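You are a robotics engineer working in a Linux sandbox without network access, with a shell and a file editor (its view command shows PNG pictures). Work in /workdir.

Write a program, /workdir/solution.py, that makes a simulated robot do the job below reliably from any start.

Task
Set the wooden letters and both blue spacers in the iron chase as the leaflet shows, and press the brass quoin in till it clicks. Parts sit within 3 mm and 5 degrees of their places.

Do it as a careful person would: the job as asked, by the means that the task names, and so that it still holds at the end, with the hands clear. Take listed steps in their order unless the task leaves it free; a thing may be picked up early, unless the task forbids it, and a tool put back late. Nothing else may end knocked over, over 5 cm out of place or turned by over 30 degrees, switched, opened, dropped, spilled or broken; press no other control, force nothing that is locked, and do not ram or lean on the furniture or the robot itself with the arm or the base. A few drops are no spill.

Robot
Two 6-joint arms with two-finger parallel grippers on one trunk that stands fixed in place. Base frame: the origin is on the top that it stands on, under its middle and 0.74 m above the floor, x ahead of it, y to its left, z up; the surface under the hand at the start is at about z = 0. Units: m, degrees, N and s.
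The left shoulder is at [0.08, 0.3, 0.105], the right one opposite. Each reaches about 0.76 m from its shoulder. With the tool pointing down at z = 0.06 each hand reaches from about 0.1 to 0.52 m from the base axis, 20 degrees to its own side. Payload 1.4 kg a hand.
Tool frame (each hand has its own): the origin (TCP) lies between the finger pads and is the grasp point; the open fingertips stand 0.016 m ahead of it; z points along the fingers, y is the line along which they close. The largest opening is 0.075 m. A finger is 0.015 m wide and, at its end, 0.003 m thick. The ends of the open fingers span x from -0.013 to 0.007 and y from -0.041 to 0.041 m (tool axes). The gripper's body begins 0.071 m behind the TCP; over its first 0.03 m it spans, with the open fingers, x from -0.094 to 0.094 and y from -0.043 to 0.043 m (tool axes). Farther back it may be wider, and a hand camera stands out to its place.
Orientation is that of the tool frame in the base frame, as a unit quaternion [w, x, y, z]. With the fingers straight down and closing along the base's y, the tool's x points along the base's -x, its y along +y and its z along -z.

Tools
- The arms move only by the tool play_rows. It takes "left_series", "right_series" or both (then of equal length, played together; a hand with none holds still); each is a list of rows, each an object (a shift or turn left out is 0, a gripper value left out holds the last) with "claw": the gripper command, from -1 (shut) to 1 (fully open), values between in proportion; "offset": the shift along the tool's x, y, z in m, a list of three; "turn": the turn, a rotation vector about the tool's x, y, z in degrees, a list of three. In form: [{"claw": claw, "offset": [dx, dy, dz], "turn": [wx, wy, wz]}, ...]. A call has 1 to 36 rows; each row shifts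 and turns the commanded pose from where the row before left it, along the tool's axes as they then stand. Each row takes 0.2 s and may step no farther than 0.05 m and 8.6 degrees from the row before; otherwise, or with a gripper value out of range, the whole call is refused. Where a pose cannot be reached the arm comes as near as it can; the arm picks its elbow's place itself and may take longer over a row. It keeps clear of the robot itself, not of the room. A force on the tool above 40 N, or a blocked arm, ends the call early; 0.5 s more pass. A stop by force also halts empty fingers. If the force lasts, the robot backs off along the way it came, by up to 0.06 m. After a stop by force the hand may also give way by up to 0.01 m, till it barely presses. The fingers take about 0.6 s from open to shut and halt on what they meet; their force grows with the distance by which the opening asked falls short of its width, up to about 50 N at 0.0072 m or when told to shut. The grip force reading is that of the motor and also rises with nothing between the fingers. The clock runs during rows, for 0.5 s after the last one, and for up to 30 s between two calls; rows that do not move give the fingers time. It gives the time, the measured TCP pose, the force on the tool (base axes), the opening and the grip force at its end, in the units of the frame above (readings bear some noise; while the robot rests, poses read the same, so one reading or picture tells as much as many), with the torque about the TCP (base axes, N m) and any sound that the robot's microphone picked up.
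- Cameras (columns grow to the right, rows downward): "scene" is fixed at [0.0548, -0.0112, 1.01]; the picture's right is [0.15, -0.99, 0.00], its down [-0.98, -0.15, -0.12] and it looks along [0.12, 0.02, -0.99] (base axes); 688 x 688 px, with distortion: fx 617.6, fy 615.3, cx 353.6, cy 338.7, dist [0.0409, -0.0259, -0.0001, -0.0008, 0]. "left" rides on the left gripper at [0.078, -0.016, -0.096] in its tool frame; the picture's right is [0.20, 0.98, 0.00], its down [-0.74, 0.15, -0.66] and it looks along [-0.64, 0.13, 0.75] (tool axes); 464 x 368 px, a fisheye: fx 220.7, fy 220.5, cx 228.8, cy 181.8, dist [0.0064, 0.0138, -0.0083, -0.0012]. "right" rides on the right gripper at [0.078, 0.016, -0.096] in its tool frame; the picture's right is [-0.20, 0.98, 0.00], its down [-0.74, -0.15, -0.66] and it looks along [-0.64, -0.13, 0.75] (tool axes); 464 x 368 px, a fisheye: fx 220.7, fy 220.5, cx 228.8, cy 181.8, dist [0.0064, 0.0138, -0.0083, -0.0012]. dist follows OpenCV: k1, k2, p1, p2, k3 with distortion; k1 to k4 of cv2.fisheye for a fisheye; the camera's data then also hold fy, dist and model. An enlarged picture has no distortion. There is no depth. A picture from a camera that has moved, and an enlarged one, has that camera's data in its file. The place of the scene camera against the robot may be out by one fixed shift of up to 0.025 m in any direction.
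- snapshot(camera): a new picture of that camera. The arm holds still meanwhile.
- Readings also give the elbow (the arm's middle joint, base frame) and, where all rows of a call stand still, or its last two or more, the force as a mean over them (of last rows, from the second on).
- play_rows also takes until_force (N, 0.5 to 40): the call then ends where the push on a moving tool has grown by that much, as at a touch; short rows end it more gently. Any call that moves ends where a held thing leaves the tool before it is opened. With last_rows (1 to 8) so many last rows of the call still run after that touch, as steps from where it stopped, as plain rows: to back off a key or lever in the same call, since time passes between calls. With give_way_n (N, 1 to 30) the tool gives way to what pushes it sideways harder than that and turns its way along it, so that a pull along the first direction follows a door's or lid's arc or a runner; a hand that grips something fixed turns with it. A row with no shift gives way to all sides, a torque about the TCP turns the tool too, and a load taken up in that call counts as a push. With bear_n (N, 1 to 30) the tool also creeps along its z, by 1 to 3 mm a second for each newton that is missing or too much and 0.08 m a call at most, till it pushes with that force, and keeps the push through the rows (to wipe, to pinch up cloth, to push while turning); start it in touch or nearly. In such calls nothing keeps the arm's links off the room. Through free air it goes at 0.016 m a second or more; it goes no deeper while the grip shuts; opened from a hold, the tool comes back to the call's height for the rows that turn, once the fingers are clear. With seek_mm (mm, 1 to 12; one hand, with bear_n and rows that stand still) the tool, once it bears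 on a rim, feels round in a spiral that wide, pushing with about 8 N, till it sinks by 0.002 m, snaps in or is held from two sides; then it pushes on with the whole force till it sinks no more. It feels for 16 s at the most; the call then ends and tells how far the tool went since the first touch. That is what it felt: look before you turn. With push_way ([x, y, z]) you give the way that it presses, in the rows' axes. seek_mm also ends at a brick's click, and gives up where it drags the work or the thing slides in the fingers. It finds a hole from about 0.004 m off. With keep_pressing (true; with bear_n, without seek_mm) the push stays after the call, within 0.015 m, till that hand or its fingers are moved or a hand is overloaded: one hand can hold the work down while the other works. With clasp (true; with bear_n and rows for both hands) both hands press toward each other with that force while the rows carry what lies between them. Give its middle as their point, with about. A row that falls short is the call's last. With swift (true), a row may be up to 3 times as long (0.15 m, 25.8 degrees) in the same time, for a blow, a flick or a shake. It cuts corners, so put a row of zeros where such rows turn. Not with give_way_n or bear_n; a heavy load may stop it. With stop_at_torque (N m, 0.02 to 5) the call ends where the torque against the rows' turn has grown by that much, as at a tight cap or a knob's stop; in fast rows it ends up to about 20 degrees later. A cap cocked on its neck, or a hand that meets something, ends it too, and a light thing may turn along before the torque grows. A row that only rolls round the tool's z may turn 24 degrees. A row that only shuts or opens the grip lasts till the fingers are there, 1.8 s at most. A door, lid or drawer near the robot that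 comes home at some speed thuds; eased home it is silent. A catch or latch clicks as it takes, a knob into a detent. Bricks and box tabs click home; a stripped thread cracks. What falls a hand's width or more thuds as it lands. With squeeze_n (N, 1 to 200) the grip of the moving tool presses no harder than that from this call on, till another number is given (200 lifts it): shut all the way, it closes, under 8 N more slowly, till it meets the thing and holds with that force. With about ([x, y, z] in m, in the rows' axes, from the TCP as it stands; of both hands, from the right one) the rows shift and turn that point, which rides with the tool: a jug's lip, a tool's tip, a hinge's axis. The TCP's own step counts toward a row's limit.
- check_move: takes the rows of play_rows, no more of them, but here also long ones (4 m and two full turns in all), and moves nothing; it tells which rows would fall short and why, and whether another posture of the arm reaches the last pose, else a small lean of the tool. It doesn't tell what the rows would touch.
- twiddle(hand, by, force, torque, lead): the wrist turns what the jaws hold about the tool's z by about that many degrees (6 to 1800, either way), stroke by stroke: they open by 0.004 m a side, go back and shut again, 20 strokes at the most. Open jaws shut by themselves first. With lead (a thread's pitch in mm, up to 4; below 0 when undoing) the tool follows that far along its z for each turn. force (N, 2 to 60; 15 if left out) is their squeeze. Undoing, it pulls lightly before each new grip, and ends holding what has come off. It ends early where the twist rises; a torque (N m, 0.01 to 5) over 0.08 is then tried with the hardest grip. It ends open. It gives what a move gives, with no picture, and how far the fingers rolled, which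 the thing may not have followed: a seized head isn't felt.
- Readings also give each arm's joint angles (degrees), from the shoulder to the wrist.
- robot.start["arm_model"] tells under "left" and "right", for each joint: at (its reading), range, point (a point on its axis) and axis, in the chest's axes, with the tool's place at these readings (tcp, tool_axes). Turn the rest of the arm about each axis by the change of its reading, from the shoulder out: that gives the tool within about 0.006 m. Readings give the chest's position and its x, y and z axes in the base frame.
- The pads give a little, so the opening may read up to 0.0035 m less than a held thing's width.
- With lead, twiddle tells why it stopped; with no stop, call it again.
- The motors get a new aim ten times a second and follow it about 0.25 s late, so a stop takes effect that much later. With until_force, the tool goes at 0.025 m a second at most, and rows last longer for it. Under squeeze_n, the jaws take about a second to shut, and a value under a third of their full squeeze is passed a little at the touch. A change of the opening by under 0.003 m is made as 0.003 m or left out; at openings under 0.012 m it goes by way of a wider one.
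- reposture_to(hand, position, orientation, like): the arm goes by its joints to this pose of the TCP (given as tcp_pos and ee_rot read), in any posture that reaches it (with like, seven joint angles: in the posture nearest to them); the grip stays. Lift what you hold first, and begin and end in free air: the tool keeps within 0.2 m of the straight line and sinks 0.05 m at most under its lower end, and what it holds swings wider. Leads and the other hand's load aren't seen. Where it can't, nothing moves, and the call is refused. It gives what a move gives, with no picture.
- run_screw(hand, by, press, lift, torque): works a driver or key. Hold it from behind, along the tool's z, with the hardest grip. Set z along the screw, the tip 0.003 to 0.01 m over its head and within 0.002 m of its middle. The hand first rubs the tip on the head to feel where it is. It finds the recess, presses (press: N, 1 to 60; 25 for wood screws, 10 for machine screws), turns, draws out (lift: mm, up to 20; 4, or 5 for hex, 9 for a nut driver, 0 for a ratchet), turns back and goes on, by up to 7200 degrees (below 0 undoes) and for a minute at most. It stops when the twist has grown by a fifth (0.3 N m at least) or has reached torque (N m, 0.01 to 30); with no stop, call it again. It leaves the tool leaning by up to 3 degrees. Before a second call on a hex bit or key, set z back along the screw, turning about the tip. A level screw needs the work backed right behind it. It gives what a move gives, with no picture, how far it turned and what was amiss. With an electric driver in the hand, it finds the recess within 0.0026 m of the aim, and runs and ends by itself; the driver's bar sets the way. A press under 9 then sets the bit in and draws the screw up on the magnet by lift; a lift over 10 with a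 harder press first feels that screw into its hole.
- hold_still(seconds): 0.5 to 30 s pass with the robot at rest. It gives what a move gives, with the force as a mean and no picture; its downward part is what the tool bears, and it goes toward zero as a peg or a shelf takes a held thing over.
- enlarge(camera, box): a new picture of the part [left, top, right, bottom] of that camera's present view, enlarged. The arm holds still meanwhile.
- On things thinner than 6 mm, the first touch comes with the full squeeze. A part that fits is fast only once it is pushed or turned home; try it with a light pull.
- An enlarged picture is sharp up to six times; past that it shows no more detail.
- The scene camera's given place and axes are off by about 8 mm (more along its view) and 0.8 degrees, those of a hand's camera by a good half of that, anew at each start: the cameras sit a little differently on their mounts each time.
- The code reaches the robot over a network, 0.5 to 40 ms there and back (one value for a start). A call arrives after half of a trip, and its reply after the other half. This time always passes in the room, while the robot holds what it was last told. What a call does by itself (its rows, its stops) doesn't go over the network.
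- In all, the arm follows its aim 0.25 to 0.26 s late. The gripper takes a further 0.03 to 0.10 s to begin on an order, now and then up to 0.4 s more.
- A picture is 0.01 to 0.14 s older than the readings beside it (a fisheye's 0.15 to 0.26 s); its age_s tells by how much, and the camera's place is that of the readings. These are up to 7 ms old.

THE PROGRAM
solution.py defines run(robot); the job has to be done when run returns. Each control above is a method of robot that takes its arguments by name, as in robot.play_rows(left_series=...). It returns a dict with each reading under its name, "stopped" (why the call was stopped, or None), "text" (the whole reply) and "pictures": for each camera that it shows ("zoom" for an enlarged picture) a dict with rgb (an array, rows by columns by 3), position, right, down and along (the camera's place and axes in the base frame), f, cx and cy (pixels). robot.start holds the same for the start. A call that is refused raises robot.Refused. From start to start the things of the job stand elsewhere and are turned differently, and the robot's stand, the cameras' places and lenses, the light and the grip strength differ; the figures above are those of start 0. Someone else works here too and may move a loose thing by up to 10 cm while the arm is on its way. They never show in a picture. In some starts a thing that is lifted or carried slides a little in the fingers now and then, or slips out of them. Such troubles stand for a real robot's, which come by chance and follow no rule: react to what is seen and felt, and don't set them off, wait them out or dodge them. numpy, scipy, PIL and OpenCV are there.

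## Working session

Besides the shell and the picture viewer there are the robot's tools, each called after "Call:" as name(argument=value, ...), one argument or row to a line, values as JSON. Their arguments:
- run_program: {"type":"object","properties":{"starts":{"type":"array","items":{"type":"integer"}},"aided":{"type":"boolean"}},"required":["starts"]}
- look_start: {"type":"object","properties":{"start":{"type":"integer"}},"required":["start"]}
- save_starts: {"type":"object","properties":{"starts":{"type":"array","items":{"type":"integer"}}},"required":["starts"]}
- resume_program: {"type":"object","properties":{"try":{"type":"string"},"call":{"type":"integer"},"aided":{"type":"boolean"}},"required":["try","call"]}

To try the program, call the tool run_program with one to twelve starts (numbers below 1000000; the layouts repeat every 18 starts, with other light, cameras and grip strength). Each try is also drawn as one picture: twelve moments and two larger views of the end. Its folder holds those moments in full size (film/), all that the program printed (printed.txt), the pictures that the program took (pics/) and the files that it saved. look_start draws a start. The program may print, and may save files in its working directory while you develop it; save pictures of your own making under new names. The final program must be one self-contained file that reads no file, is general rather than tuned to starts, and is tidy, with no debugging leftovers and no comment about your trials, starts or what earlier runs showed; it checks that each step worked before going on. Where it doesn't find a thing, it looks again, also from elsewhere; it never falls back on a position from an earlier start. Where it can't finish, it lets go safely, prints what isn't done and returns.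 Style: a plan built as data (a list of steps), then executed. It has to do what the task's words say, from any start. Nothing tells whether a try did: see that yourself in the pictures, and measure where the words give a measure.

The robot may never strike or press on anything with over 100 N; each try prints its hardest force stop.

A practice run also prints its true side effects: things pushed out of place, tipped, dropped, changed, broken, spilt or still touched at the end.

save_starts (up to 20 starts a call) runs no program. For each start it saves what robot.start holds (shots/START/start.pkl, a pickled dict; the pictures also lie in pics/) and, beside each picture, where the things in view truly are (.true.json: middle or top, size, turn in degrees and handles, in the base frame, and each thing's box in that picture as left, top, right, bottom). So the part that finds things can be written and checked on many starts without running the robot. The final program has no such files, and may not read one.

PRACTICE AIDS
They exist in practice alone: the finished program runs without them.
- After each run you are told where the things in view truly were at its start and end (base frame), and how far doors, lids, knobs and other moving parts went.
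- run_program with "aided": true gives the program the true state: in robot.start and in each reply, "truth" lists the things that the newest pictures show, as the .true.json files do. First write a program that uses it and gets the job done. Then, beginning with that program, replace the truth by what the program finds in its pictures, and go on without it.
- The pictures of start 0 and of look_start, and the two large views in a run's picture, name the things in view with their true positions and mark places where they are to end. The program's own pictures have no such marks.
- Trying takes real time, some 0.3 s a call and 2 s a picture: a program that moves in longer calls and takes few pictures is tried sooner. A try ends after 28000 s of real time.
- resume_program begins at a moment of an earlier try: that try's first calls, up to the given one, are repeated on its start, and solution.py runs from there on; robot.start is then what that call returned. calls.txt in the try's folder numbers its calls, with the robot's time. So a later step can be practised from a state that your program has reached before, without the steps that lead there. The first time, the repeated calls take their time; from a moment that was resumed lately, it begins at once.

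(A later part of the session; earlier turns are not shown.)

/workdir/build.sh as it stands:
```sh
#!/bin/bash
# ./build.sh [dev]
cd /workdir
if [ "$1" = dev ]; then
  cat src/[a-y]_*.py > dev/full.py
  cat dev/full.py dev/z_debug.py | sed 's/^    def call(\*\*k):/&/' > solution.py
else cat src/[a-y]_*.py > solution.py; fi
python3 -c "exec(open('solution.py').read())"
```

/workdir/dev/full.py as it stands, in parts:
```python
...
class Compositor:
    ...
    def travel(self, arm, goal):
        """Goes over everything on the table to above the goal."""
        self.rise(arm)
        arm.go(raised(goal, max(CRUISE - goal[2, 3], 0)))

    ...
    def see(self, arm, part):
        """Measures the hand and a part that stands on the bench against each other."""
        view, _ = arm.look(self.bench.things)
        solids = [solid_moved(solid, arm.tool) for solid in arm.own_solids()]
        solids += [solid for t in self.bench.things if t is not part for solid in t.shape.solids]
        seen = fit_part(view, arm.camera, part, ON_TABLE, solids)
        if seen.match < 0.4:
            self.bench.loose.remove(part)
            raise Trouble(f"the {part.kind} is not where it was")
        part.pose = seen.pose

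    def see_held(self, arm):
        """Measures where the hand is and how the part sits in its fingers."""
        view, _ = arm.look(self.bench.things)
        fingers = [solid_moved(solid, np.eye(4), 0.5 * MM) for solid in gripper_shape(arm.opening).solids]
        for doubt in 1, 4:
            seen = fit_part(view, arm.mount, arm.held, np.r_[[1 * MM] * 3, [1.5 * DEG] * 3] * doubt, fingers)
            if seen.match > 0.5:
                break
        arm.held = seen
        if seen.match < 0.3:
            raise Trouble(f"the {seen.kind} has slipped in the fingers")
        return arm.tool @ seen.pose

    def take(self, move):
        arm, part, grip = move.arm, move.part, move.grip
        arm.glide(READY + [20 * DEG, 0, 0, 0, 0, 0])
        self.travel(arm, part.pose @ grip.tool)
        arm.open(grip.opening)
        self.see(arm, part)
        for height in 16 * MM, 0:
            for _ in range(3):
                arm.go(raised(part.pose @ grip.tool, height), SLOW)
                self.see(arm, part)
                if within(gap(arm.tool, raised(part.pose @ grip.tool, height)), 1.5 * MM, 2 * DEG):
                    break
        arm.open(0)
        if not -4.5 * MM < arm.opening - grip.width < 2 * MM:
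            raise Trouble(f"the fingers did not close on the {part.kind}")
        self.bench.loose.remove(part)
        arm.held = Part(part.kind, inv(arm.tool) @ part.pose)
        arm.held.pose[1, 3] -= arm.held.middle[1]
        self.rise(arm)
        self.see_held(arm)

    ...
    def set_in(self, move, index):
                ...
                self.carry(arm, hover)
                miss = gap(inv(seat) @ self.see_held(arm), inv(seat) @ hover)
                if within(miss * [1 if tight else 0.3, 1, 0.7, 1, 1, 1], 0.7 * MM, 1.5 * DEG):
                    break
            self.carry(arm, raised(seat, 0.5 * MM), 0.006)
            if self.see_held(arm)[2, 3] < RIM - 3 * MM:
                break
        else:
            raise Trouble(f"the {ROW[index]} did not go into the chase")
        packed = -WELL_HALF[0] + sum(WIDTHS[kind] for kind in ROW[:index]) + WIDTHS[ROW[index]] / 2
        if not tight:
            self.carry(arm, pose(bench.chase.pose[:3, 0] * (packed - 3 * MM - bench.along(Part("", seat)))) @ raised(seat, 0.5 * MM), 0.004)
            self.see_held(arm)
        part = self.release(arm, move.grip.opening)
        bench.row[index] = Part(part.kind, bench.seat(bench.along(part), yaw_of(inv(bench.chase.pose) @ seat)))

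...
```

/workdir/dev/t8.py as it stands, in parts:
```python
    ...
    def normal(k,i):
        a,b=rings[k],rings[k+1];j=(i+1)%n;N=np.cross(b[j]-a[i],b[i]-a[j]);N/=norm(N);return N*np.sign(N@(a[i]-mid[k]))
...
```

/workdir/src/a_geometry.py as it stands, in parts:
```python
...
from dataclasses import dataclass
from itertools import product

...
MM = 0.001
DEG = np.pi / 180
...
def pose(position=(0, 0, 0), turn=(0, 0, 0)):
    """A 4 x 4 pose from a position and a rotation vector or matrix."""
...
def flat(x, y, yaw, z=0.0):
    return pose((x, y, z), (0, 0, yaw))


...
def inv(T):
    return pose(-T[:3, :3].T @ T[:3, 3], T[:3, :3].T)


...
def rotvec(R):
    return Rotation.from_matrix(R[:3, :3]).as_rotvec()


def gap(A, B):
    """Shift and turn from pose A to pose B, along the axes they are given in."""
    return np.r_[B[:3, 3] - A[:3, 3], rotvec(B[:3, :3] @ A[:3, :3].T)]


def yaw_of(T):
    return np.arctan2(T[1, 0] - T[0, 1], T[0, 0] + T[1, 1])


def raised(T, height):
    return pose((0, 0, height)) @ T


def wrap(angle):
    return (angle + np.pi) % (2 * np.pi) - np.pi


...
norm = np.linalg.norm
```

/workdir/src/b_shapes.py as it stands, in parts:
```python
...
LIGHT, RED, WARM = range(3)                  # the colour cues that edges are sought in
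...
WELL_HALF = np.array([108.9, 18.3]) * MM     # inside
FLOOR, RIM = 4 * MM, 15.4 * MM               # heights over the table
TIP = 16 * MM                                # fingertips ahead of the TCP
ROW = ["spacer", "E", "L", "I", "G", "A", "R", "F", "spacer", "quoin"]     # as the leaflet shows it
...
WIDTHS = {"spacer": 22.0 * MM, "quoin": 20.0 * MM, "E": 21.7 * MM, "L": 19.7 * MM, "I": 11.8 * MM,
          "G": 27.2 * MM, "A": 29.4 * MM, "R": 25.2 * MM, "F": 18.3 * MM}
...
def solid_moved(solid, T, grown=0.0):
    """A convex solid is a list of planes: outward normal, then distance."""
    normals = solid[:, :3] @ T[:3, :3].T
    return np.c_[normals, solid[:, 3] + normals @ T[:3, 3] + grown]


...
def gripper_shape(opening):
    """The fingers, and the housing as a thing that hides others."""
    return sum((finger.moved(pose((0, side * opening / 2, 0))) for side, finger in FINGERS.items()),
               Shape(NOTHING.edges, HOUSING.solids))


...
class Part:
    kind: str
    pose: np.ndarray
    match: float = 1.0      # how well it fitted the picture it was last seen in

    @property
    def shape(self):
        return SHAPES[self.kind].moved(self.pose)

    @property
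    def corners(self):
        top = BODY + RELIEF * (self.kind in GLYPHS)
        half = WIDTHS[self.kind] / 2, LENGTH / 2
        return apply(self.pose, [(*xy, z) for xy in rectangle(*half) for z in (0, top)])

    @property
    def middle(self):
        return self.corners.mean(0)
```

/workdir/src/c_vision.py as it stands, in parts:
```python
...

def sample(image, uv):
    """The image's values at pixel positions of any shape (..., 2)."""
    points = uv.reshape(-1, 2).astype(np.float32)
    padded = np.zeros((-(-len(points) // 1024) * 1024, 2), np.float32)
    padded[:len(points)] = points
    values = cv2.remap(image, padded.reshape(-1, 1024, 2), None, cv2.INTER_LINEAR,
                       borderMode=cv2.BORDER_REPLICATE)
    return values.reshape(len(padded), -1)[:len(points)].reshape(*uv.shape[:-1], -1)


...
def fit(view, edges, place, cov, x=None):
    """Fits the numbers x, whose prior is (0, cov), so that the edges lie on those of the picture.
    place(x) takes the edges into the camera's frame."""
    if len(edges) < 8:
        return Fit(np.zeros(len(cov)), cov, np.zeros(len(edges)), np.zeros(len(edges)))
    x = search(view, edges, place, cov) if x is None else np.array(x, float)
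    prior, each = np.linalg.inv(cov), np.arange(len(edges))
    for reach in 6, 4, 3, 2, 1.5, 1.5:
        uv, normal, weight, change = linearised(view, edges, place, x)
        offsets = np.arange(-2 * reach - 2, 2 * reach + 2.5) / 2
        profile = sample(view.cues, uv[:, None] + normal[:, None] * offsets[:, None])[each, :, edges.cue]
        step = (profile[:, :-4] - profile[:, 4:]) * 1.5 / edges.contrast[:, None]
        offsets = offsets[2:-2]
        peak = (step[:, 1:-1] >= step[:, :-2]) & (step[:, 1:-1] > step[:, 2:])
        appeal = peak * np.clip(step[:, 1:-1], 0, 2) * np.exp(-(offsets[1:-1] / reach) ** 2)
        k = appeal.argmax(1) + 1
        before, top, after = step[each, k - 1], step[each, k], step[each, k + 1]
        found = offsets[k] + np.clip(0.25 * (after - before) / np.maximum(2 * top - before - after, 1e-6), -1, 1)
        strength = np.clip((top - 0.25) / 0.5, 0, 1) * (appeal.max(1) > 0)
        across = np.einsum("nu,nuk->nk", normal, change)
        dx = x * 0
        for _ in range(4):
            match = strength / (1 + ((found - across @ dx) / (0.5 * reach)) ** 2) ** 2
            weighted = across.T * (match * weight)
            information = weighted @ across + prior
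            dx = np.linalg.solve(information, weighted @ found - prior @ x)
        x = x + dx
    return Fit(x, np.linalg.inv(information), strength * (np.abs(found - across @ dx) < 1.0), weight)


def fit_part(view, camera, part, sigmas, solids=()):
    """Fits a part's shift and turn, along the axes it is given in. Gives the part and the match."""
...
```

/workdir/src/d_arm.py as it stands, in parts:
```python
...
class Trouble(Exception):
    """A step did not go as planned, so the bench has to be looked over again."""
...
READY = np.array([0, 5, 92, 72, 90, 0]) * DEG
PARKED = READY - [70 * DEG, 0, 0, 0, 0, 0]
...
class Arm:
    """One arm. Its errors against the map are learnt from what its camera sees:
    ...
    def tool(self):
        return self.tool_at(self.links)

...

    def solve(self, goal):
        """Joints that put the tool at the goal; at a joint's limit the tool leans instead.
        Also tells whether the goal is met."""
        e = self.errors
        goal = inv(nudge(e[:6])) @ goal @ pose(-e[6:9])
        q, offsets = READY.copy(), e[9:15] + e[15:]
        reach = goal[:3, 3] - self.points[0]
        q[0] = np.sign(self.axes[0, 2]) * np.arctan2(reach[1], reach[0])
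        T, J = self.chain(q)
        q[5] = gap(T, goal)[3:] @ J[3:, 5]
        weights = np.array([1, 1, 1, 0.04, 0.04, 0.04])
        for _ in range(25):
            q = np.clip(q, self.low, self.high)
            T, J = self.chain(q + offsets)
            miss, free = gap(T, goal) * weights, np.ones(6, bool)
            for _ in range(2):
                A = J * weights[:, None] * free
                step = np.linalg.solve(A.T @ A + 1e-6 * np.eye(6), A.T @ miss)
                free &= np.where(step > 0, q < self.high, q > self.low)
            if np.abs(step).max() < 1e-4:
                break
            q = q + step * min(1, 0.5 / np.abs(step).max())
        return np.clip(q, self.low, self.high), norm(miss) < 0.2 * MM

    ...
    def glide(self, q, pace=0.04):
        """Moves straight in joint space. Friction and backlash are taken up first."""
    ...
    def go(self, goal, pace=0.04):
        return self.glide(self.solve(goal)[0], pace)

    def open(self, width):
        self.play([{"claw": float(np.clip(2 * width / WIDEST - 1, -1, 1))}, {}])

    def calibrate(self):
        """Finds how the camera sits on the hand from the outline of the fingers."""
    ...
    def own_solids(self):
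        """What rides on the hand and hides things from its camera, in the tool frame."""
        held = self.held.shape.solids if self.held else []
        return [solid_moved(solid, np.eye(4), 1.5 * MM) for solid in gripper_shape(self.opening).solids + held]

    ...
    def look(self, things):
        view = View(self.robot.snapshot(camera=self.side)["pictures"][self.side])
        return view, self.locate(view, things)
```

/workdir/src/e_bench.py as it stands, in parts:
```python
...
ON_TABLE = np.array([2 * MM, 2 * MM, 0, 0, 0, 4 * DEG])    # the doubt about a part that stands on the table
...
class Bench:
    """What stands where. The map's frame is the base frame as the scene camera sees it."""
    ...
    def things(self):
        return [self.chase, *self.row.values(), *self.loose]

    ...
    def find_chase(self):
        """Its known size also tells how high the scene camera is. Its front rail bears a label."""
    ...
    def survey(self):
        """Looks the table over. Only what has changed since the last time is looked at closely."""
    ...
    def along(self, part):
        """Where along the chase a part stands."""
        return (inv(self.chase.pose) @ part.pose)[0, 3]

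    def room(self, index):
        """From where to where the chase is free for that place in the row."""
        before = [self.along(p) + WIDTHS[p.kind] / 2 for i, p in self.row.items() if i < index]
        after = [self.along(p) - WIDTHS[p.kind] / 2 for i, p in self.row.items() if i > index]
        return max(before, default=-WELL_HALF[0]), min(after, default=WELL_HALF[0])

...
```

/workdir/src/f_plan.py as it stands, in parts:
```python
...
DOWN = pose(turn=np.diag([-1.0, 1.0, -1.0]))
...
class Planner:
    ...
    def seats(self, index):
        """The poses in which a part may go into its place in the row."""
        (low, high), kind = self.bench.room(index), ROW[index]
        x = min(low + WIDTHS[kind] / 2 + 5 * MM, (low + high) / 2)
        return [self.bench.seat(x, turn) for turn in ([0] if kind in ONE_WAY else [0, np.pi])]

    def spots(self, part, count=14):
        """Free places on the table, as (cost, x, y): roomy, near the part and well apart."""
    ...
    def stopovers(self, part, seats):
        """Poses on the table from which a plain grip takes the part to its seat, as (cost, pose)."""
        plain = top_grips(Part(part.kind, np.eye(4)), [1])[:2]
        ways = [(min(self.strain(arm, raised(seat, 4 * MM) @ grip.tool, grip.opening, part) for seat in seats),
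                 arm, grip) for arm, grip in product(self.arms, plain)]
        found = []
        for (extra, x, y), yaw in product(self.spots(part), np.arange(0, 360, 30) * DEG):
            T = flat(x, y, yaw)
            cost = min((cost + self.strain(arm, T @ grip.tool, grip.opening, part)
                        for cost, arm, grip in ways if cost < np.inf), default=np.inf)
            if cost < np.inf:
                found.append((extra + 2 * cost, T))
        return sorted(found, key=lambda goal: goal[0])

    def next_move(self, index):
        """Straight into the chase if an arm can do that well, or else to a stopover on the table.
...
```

View /workdir/pics/a.png

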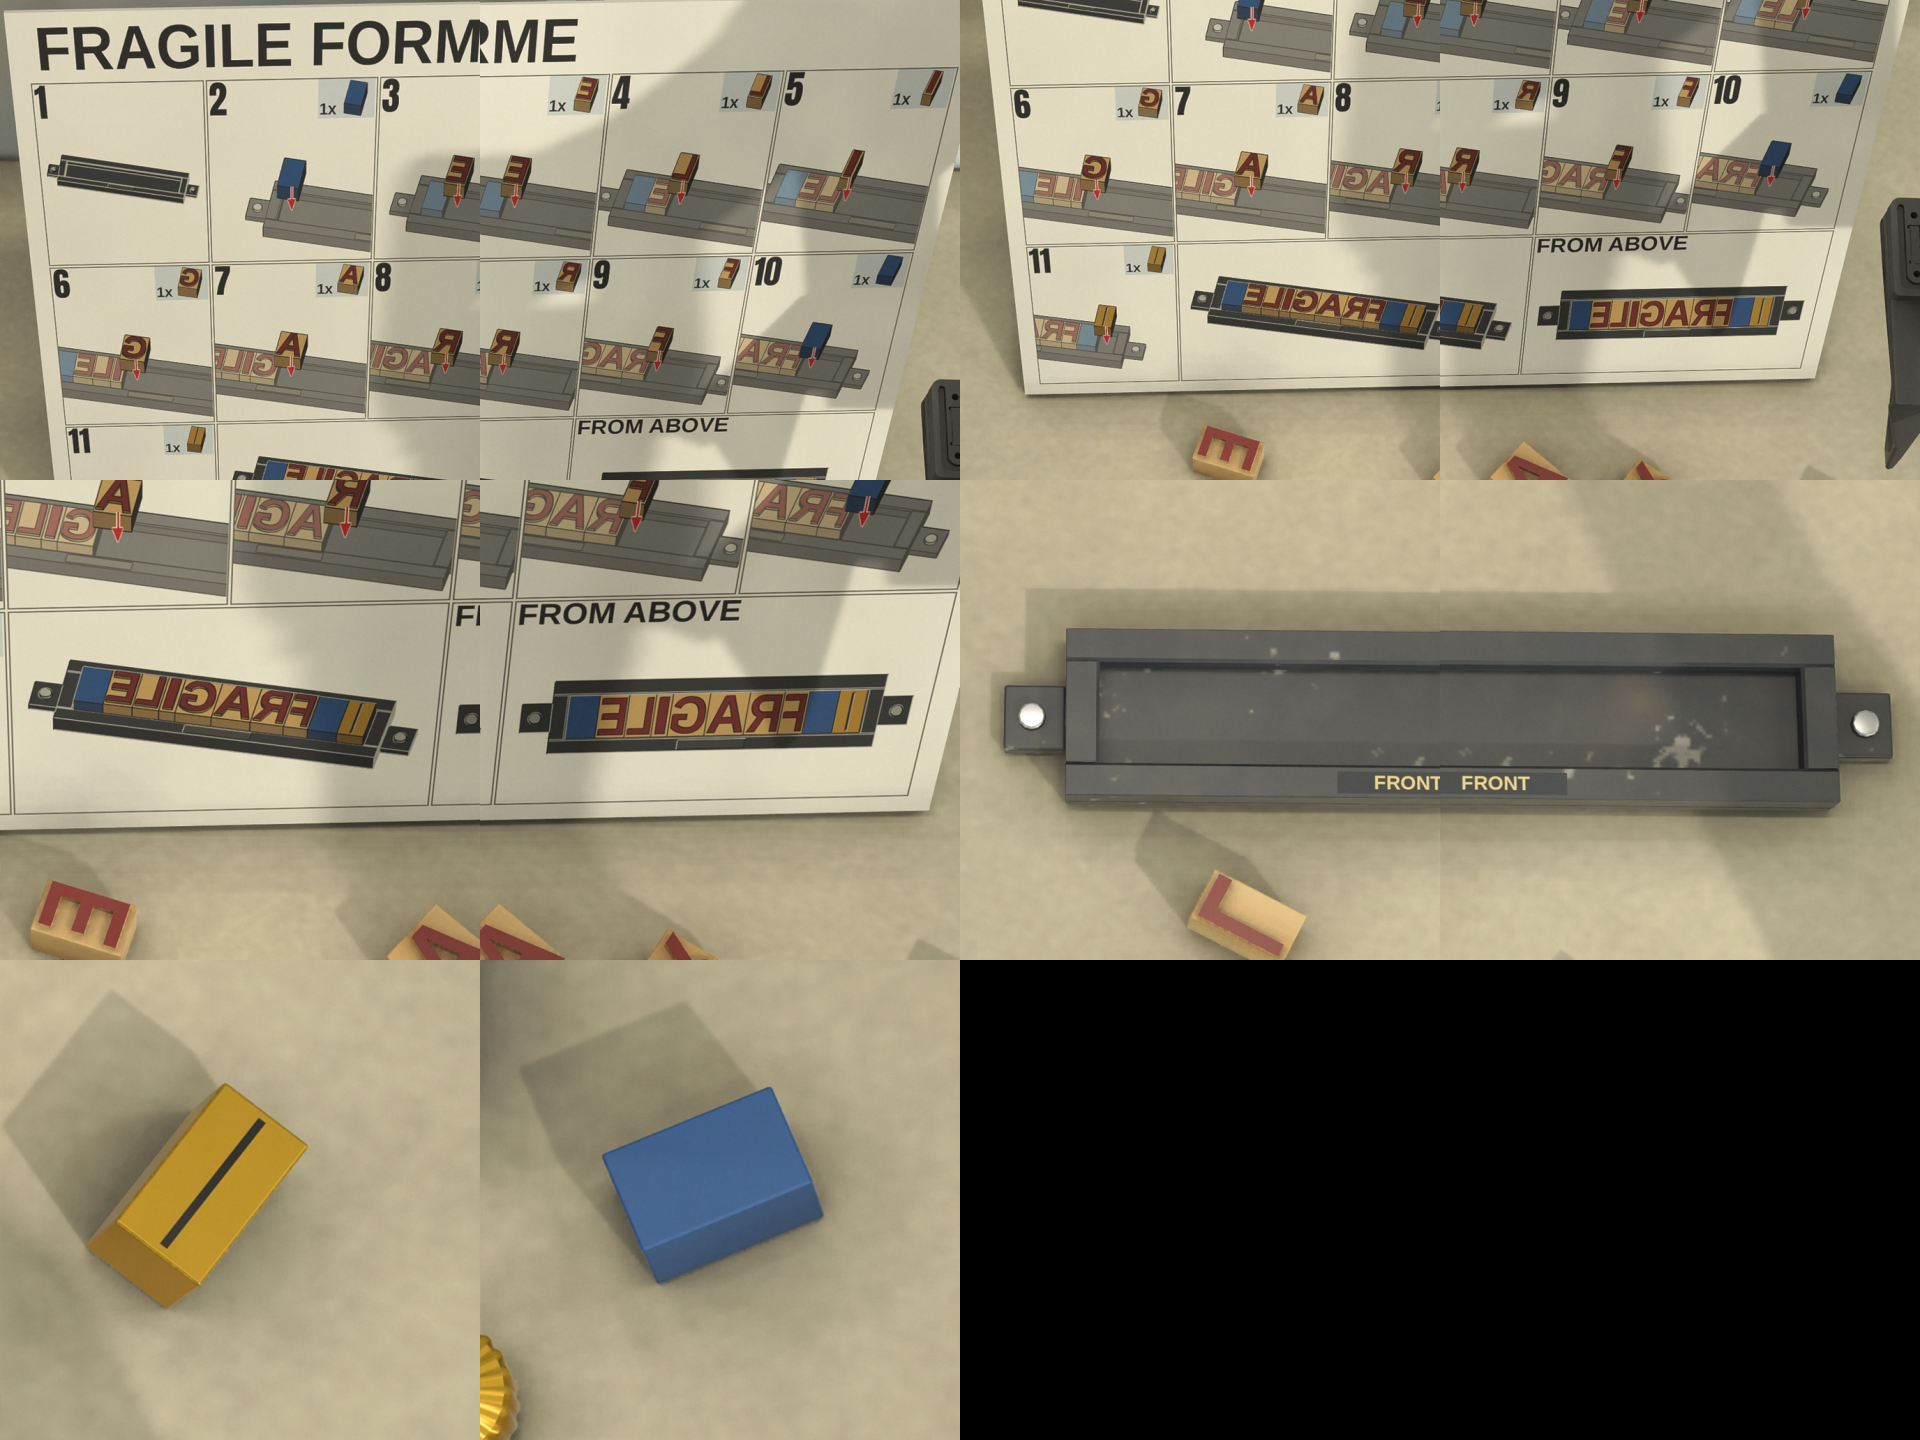

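View /workdir/pics/b.png

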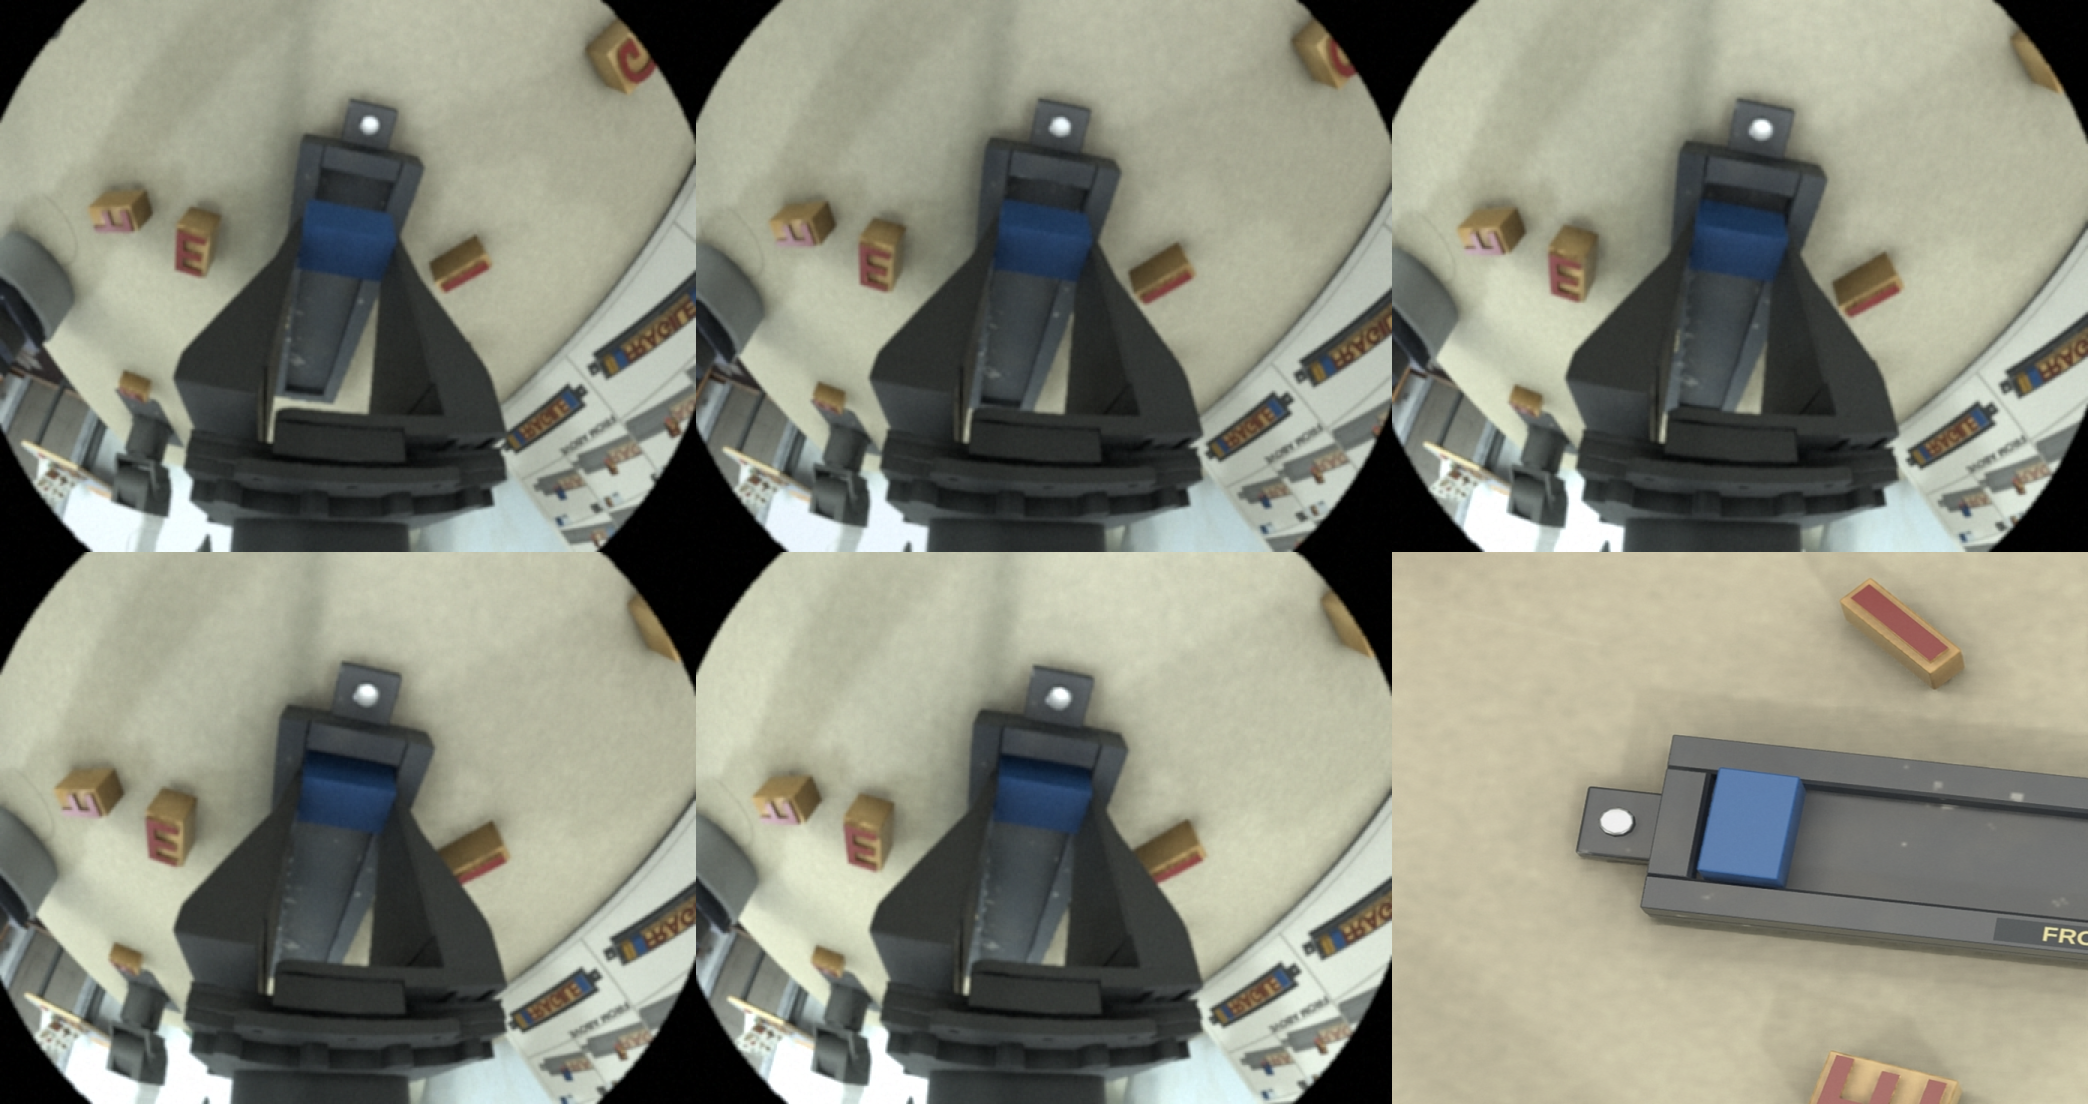

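```bash
cd /workdir && python3 - <<'EOF'
import re
def sub(f,a,b,n=1):
    s=open(f).read(); assert s.count(a)>=1,(f,a); open(f,'w').write(s.replace(a,b) if n==0 else s.replace(a,b,n))
sub('src/b_shapes.py','FLOOR, RIM = 4 * MM','FLOOR, RIM = 6 * MM')
sub('src/f_plan.py','raised(seat, 4 * MM)','raised(seat, 3 * MM)',0)
sub('src/a_geometry.py','from itertools import product','from functools import partial\nfrom itertools import product')
sub('src/c_vision.py','''        profile = sample(view.cues, uv[:, None] + normal[:, None] * offsets[:, None])[each, :, edges.cue]
''','''        profiles = sample(view.cues, uv[:, None] + normal[:, None] * offsets[:, None])
        profile = profiles[each, :, edges.cue]
''')
sub('src/c_vision.py','''        strength = np.clip(''','''        brighter = np.log(profiles[each, k - 1, LIGHT] / profiles[each, np.minimum(k + 5, len(offsets) + 3), LIGHT])
        found -= BLEED * brighter * (edges.cue != LIGHT)
        strength = np.clip(''')
sub('src/c_vision.py','def sample(image, uv):','BLEED = 0.6     # a colour spreads into a darker neighbour by so many pixels for each e-fold of brightness\n\n\ndef sample(image, uv):')
EOF
cat > src/g_job.py <<'EOF'


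# ------------------------------------------------------------------ the job

CRUISE = 0.073          # height of the TCP on the way
SLOW = 0.012            # metres a row, near things
ASIDE = READY + [20 * DEG, 0, 0, 0, 0, 0]


def within(miss, shift, turn):
    return norm(miss[:2]) < shift and abs(miss[2]) < 1.5 * MM and norm(miss[3:]) < turn


class Compositor:
    def __init__(self, robot):
        self.robot = robot
        self.arms = [Arm(robot, side) for side in ("left", "right")]
        self.bench = Bench(robot)
        self.planner = Planner(self.bench, self.arms)
        self.ready = False
        self.locked = False

    def rise(self, arm):
        if arm.tool[2, 3] < CRUISE - 5 * MM:
            arm.go(raised(arm.tool, CRUISE - arm.tool[2, 3]), 0.02)

    def travel(self, arm, goal):
        """Goes over everything on the table to above the goal."""
        self.rise(arm)
        if arm.parked:
            arm.glide(ASIDE)
        arm.go(raised(goal, max(CRUISE - goal[2, 3], 0)))

    def park(self, arm):
        if not arm.parked:
            self.rise(arm)
            arm.glide(np.r_[min(arm.links[0], ASIDE[0]), READY[1:]])
            arm.glide(PARKED)

    def get_ready(self):
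        for arm in self.arms:
            if not arm.calibrate():
                raise Trouble("fingers")
            self.park(arm)
        self.bench.find_chase()
        self.bench.survey()
        for arm, sign in zip(self.arms, (1, -1)):
            arm.glide(READY)
            x, y = self.bench.chase.pose[:2, 3]
            for dx, dy, yaw in (-0.02, 0.05, -70), (-0.07, 0.02, 0), (0.04, 0.1, -110):
                arm.go(flat(x + dx, np.clip(sign * y + dy, 0, 0.2) * sign, sign * yaw * DEG, 0.1) @ DOWN)
                arm.look(self.bench.things)
            self.park(arm)
        self.ready = True

    def see(self, arm, part):
        """Measures the hand and a part that stands on the bench against each other."""
        view, _ = arm.look(self.bench.things)
        solids = [solid_moved(solid, arm.tool) for solid in arm.own_solids()]
        solids += [solid for t in self.bench.things if t is not part for solid in t.shape.solids]
        seen = fit_part(view, arm.camera, part, ON_TABLE, solids)
        if seen.match < 0.4:
            self.bench.loose.remove(part)
            raise Trouble(f"the {part.kind} is not where it was")
        part.pose = seen.pose

    def see_held(self, arm):
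        """Measures where the hand is and how the part sits in its fingers."""
        view, _ = arm.look(self.bench.things)
        fingers = [solid_moved(solid, np.eye(4), 0.5 * MM) for solid in gripper_shape(arm.opening).solids]
        fingers += [solid_moved(solid, inv(arm.tool)) for t in self.bench.things for solid in t.shape.solids]
        for doubt in 1, 4:
            seen = fit_part(view, arm.mount, arm.held, np.r_[[1 * MM] * 3, [1.5 * DEG] * 3] * doubt, fingers)
            if seen.match > 0.5:
                break
        arm.held = seen
        if seen.match < 0.3:
            raise Trouble(f"the {seen.kind} has slipped in the fingers")
        return arm.tool @ seen.pose

    def take(self, move):
        arm, part, grip = move.arm, move.part, move.grip
        arm.open(grip.opening)
        self.travel(arm, part.pose @ grip.tool)
        self.see(arm, part)
        for height in 16 * MM, 0:
            for _ in range(3):
                arm.go(raised(part.pose @ grip.tool, height), SLOW)
                self.see(arm, part)
                if within(gap(arm.tool, raised(part.pose @ grip.tool, height)), (2.5 if height else 1.5) * MM, 2 * DEG):
                    break
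        arm.open(0)
        self.bench.loose.remove(part)
        if not -4.5 * MM < arm.opening - grip.width < 2 * MM:
            arm.open(grip.opening)
            raise Trouble(f"the fingers did not close on the {part.kind}")
        arm.held = Part(part.kind, inv(arm.tool) @ part.pose)
        arm.held.pose[1, 3] -= arm.held.middle[1]
        self.rise(arm)
        self.see_held(arm)

    def carry(self, arm, goal, pace=SLOW):
        return arm.go(goal @ inv(arm.held.pose), pace)

    def release(self, arm, opening):
        part = Part(arm.held.kind, arm.tool @ arm.held.pose)
        arm.held = None
        arm.open(opening)
        self.rise(arm)
        return part

    def put_down(self, move):
        arm = move.arm
        self.travel(arm, move.goal @ inv(arm.held.pose))
        self.see_held(arm)
        self.carry(arm, raised(move.goal, 6 * MM))
        self.see_held(arm)
        self.carry(arm, raised(move.goal, -0.5 * MM))
        self.release(arm, move.grip.opening)

    def set_in(self, move, index):
        arm, bench = move.arm, self.bench
        seat = min(self.planner.seats(index), key=lambda T: norm(gap(T, move.goal)))
        hover = raised(seat, RIM - FLOOR + 3 * MM)
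        low, high = bench.room(index)
        tight = high - low < WIDTHS[ROW[index]] + 6 * MM
        first = pose(bench.chase.pose[:3, 0] * 4 * MM * tight) @ hover
        self.travel(arm, first @ inv(arm.held.pose))
        self.see_held(arm)
        self.carry(arm, raised(first, 14 * MM))
        self.see_held(arm)
        if tight:
            self.carry(arm, first)
            self.see_held(arm)
        for attempt in range(3):
            for _ in range(5):
                self.carry(arm, hover)
                miss = gap(inv(seat) @ self.see_held(arm), inv(seat) @ hover)
                if within(miss * [1 if tight else 0.3, 1, 0.7, 1, 1, 1], 0.7 * MM, 1.5 * DEG):
                    break
            self.carry(arm, raised(seat, 0.5 * MM), 0.006)
            if self.see_held(arm)[2, 3] < RIM - 3 * MM:
                break
        else:
            raise Trouble(f"the {ROW[index]} did not go into the chase")
        packed = -WELL_HALF[0] + sum(WIDTHS[kind] for kind in ROW[:index]) + WIDTHS[ROW[index]] / 2
        if not tight:
            self.carry(arm, pose(bench.chase.pose[:3, 0] * (packed - 4 * MM - bench.along(Part("", seat)))) @ raised(seat, 0.5 * MM), 0.004)
            self.see_held(arm)
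            arm.go(arm.tool)
        else:
            for depth in 4, 8, 12, 16:
                self.carry(arm, raised(seat, -depth * MM), 0.004)
                self.see_held(arm)
            self.carry(arm, seat)
        part = self.release(arm, move.grip.opening)
        bench.row[index] = Part(part.kind, bench.seat(bench.along(part), yaw_of(inv(bench.chase.pose) @ seat)))

    def fill(self, index):
        move, direct = self.planner.next_move(index)
        self.take(move)
        if direct:
            self.set_in(move, index)
        else:
            self.put_down(move)

    def stand_back(self):
        """Sets down what is still held, takes the hands away and looks the bench over."""
        for arm in self.arms:
            if arm.held:
                arm.open(0)
                if arm.opening > 8 * MM:
                    part = Part(arm.held.kind, arm.tool @ arm.held.pose)
                    _, x, y = self.planner.spots(part)[0]
                    goal = flat(x, y, yaw_of(part.pose))
                    self.travel(arm, goal @ inv(arm.held.pose))
                    self.carry(arm, goal)
                self.release(arm, arm.opening + 12 * MM)
            self.park(arm)
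        if self.bench.chase:
            self.bench.survey()


@dataclass
class Step:
    name: str
    act: callable
    done: callable
    tries: int = 6


def run(robot):
    job = Compositor(robot)
    plan = [Step("find the chase and the parts", job.get_ready, lambda: job.ready, 3)]
    plan += [Step(f"set the {kind} in place {index + 1}", partial(job.fill, index), partial(job.bench.row.get, index))
             for index, kind in enumerate(ROW)]
    while (to_do := [step for step in plan if not step.done()]) and to_do[0].tries:
        to_do[0].tries -= 1
        for act in to_do[0].act, job.stand_back:
            try:
                act()
            except (Trouble, robot.Refused) as trouble:
                print(f"{to_do[0].name}: {trouble}")
    print("Not done: " + ", ".join(step.name for step in to_do) if to_do else "Done.")
EOF
python3 - <<'EOF'
def sub(f,a,b,n=1):
    s=open(f).read(); assert s.count(a)>=1,(f,a); open(f,'w').write(s.replace(a,b) if n==0 else s.replace(a,b,n))
sub('/workdir/src/d_arm.py','''    def solve(self, goal):''','''    @property
    def parked(self):
        return np.abs(self.links - PARKED).max() < 5 * DEG

    def solve(self, goal):''')
EOF
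cat > dev/z_debug.py <<'EOF'


# ---- development hooks
import time, pickle, traceback
np.set_printoptions(precision=2,suppress=True,linewidth=200)
U6=np.r_[[1000]*3,[1/DEG]*3];DBG=dict(n=0,pic=0,t=0,last=None,truth=None,job=None,shift=np.zeros(3))
REC=dict(glides=[],looks=[],zooms=[],held=[],calls=[])
def _kind(name): return 'spacer' if 'spacer' in name else 'quoin' if 'quoin' in name else name[7].upper() if 'letter' in name else None
def say(*a): print(f"[{DBG['n']:3d} {DBG['t']:5.1f} p{DBG['pic']}]",*a,file=LOG,flush=True)
LOG=open("dbg.txt","w")
class Spy:
    def __init__(s,r): s._r=r;s.start=r.start;s.Refused=r.Refused
    def __getattr__(s,name):
        def call(**k):
            try:r=getattr(s._r,name)(**k)
            except s.Refused as e:
                say('REFUSED',name,e);raise
            DBG['n']+=1;DBG['t']=r.get('time_s',DBG['t']);DBG['last']=r
            if name in('snapshot','enlarge'):
                DBG['pic']+=1
                if 'truth' in r:DBG['truth']=r['truth']
            else:REC['calls'].append((DBG['n'],name,{a:b for a,b in r.items() if a not in('pictures','text','truth')}))
            odd=[l for l in r['text'].split('\n') if not l.startswith(('time_s','left_','right_','chest','left joints','right joints'))]
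            if name not in('snapshot','enlarge') and (odd or r['stopped']):say('NOTE',name,r['stopped'],odd,{k:v for k,v in r.items() if not k.startswith(('time_s','left_','right_','chest','text','pictures','stopped','truth'))})
            return r
        return call
def wrapm(cls,name,after=None,before=None):
    old=getattr(cls,name)
    def new(s,*a,**k):
        b=before(s,*a,**k) if before else None
        r=old(s,*a,**k)
        if after:after(s,r,b,*a,**k)
        return r
    setattr(cls,name,new)
def _truths():
    t=DBG['truth'];t=t['things'] if isinstance(t,dict) else t
    return [x for x in t or [] if _kind(x['name'])]
def _true(p):
    c=[x for x in _truths() if _kind(x['name'])==p.kind]
    if not c:return ''
    x=min(c,key=lambda x:norm(p.middle-DBG['shift']-x['centre']))
    return f"TRUE err {(p.middle-DBG['shift']-x['centre'])*1000} yaw {wrap(2*(yaw_of(p.pose)-x['yaw']*DEG))/2/DEG:.1f} tilt {x['tilt']}"
def _meta(v):return {k:x for k,x in v.picture.items() if k!='rgb'}
def _pl(ps):return [(p.kind,p.pose.copy()) for p in ps]
def _loc(s,r,b,view,things,*a,**k):
    say('  locate',s.side[0],round(r,2),gap(b[0],s.tool)*U6)
    REC['looks'].append(dict(n=DBG['n'],pic=DBG['pic'],meta=_meta(view),side=s.side,mount=s.mount,tool=s.tool,tool0=b[0],errors0=b[1],cov0=b[2],links=s.links,opening=s.opening,held=s.held and _pl([s.held])[0],things=_pl(things),truth=_truths(),match=r,shift=DBG['shift']))
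wrapm(Arm,'locate',_loc,lambda s,*a,**k:(s.tool,s.errors,s.cov))
wrapm(Arm,'glide',lambda s,r,b,q,*a,**k:REC['glides'].append(dict(n=DBG['n'],side=s.side,q=q,links0=b[0],motors0=b[1],aim0=b[2],aim=s.aim,motors=s.motors,F=r[s.side+'_contact_force'],M=r[s.side+'_moment'],pace=a,read=s.read)),lambda s,*a,**k:(s.links,s.motors,s.aim))
wrapm(Arm,'go',lambda s,r,b,g,*a,**k:say('  go',s.side[0],g[:3,3]*1000,'miss',gap(g,s.tool)*U6,'F',r[s.side+'_contact_force']))
wrapm(Arm,'open',lambda s,r,b,w:say('  open',round(w*1000,1),s.opening*1000,DBG['last'][s.side+'_grip_force']))
def _held(s,r,b,arm,*a,**k):
    r=arm.tool@arm.held.pose;T=inv(s.bench.chase.pose)@r;say('  held',arm.held.kind,round(arm.held.match,2),'slid',gap(b,arm.held.pose)*U6,'in chase',T[:3,3]*1000,rotvec(T@flat(0,0,-np.pi*round(yaw_of(T)/np.pi)))/DEG,_true(Part(arm.held.kind,r)))
wrapm(Compositor,'see_held',_held,lambda s,arm,*a,**k:arm.held.pose)
wrapm(Compositor,'see',lambda s,r,b,arm,p,*a,**k:say('  see',p.kind,gap(b,p.pose)*U6),lambda s,arm,p,*a,**k:p.pose)
def _move(s,r,b,i):
    m=r[0];say('PLAN',i,ROW[i],'direct' if r[1] else 'stopover',m.arm.side,'cost',round(m.cost,2),round(m.grip.cost,2),'w',round(m.grip.width*1000),'from',m.part.pose[:3,3]*1000,round(yaw_of(m.part.pose)/DEG),'to',m.goal[:3,3]*1000,round(yaw_of(m.goal)/DEG),'t',round(time.time()-b,1))
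wrapm(Planner,'next_move',_move,lambda s,i:time.time())
wrapm(Bench,'zoom',lambda s,r,b,*a:REC['zooms'].append(dict(n=DBG['n'],pic=DBG['pic'],meta=_meta(r[0]),camera=r[1],things=_pl(s.things) if s.chase else [],truth=_truths())))
wrapm(Bench,'overview',lambda s,r,b,*a:(DBG.update(all=_truths()),REC['zooms'].append(dict(n=DBG['n'],pic=DBG['pic'],meta=_meta(s.top.view),camera=s.top.camera,things=_pl(s.things) if s.chase else [],truth=_truths(),overview=True))))
def _survey(s,r,b,*a,**k):
    say('SURVEY loose',[(p.kind,round(float(p.match),2)) for p in s.loose]);say('  row',[(p.kind,round(float(p.match),2),*((inv(s.chase.pose)@p.pose)[:2,3]*1000-[-108.9+1000*(sum(WIDTHS[k] for k in ROW[:i])+WIDTHS[p.kind]/2),0]).round(1).tolist()) for i,p in s.row.items()])
    T=DBG.get('all')
    if T and not DBG['shift'].any():
        d=[p.middle-x['centre'] for p in s.loose for x in T if _kind(x['name'])==p.kind and norm(p.middle-x['centre'])<0.05 and norm(p.middle-s.chase.pose[:3,3])<0.2]
        DBG['shift']=np.r_[np.median(d,0)[:2],0];say('shift',DBG['shift']*1000,'chase',s.chase.pose[:3,3]*1000,yaw_of(s.chase.pose)/DEG)
    if T:
        odd=[(x['name'],x['centre'],x['yaw'],x['tilt']) for x in T if x['tilt'] or not any(p.kind==_kind(x['name']) and norm(p.middle-DBG['shift']-x['centre'])<0.008 for p in s.things[1:])]
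        if odd:say('  UNSEEN',odd)
wrapm(Bench,'survey',_survey)
_Trouble_init=Trouble.__init__
def _ti(s,*a): _Trouble_init(s,*a);say('TROUBLE',*a)
Trouble.__init__=_ti
_run=run
def run(robot):
    t=time.time()
    try:_run(Spy(robot))
    except Exception:print(traceback.format_exc());say(traceback.format_exc())
    say('END',round(time.time()-t),round(time.process_time()))
    pickle.dump(REC,open('rec.pkl','wb'))
EOF
./build.sh dev
```

```text
(no output)
```

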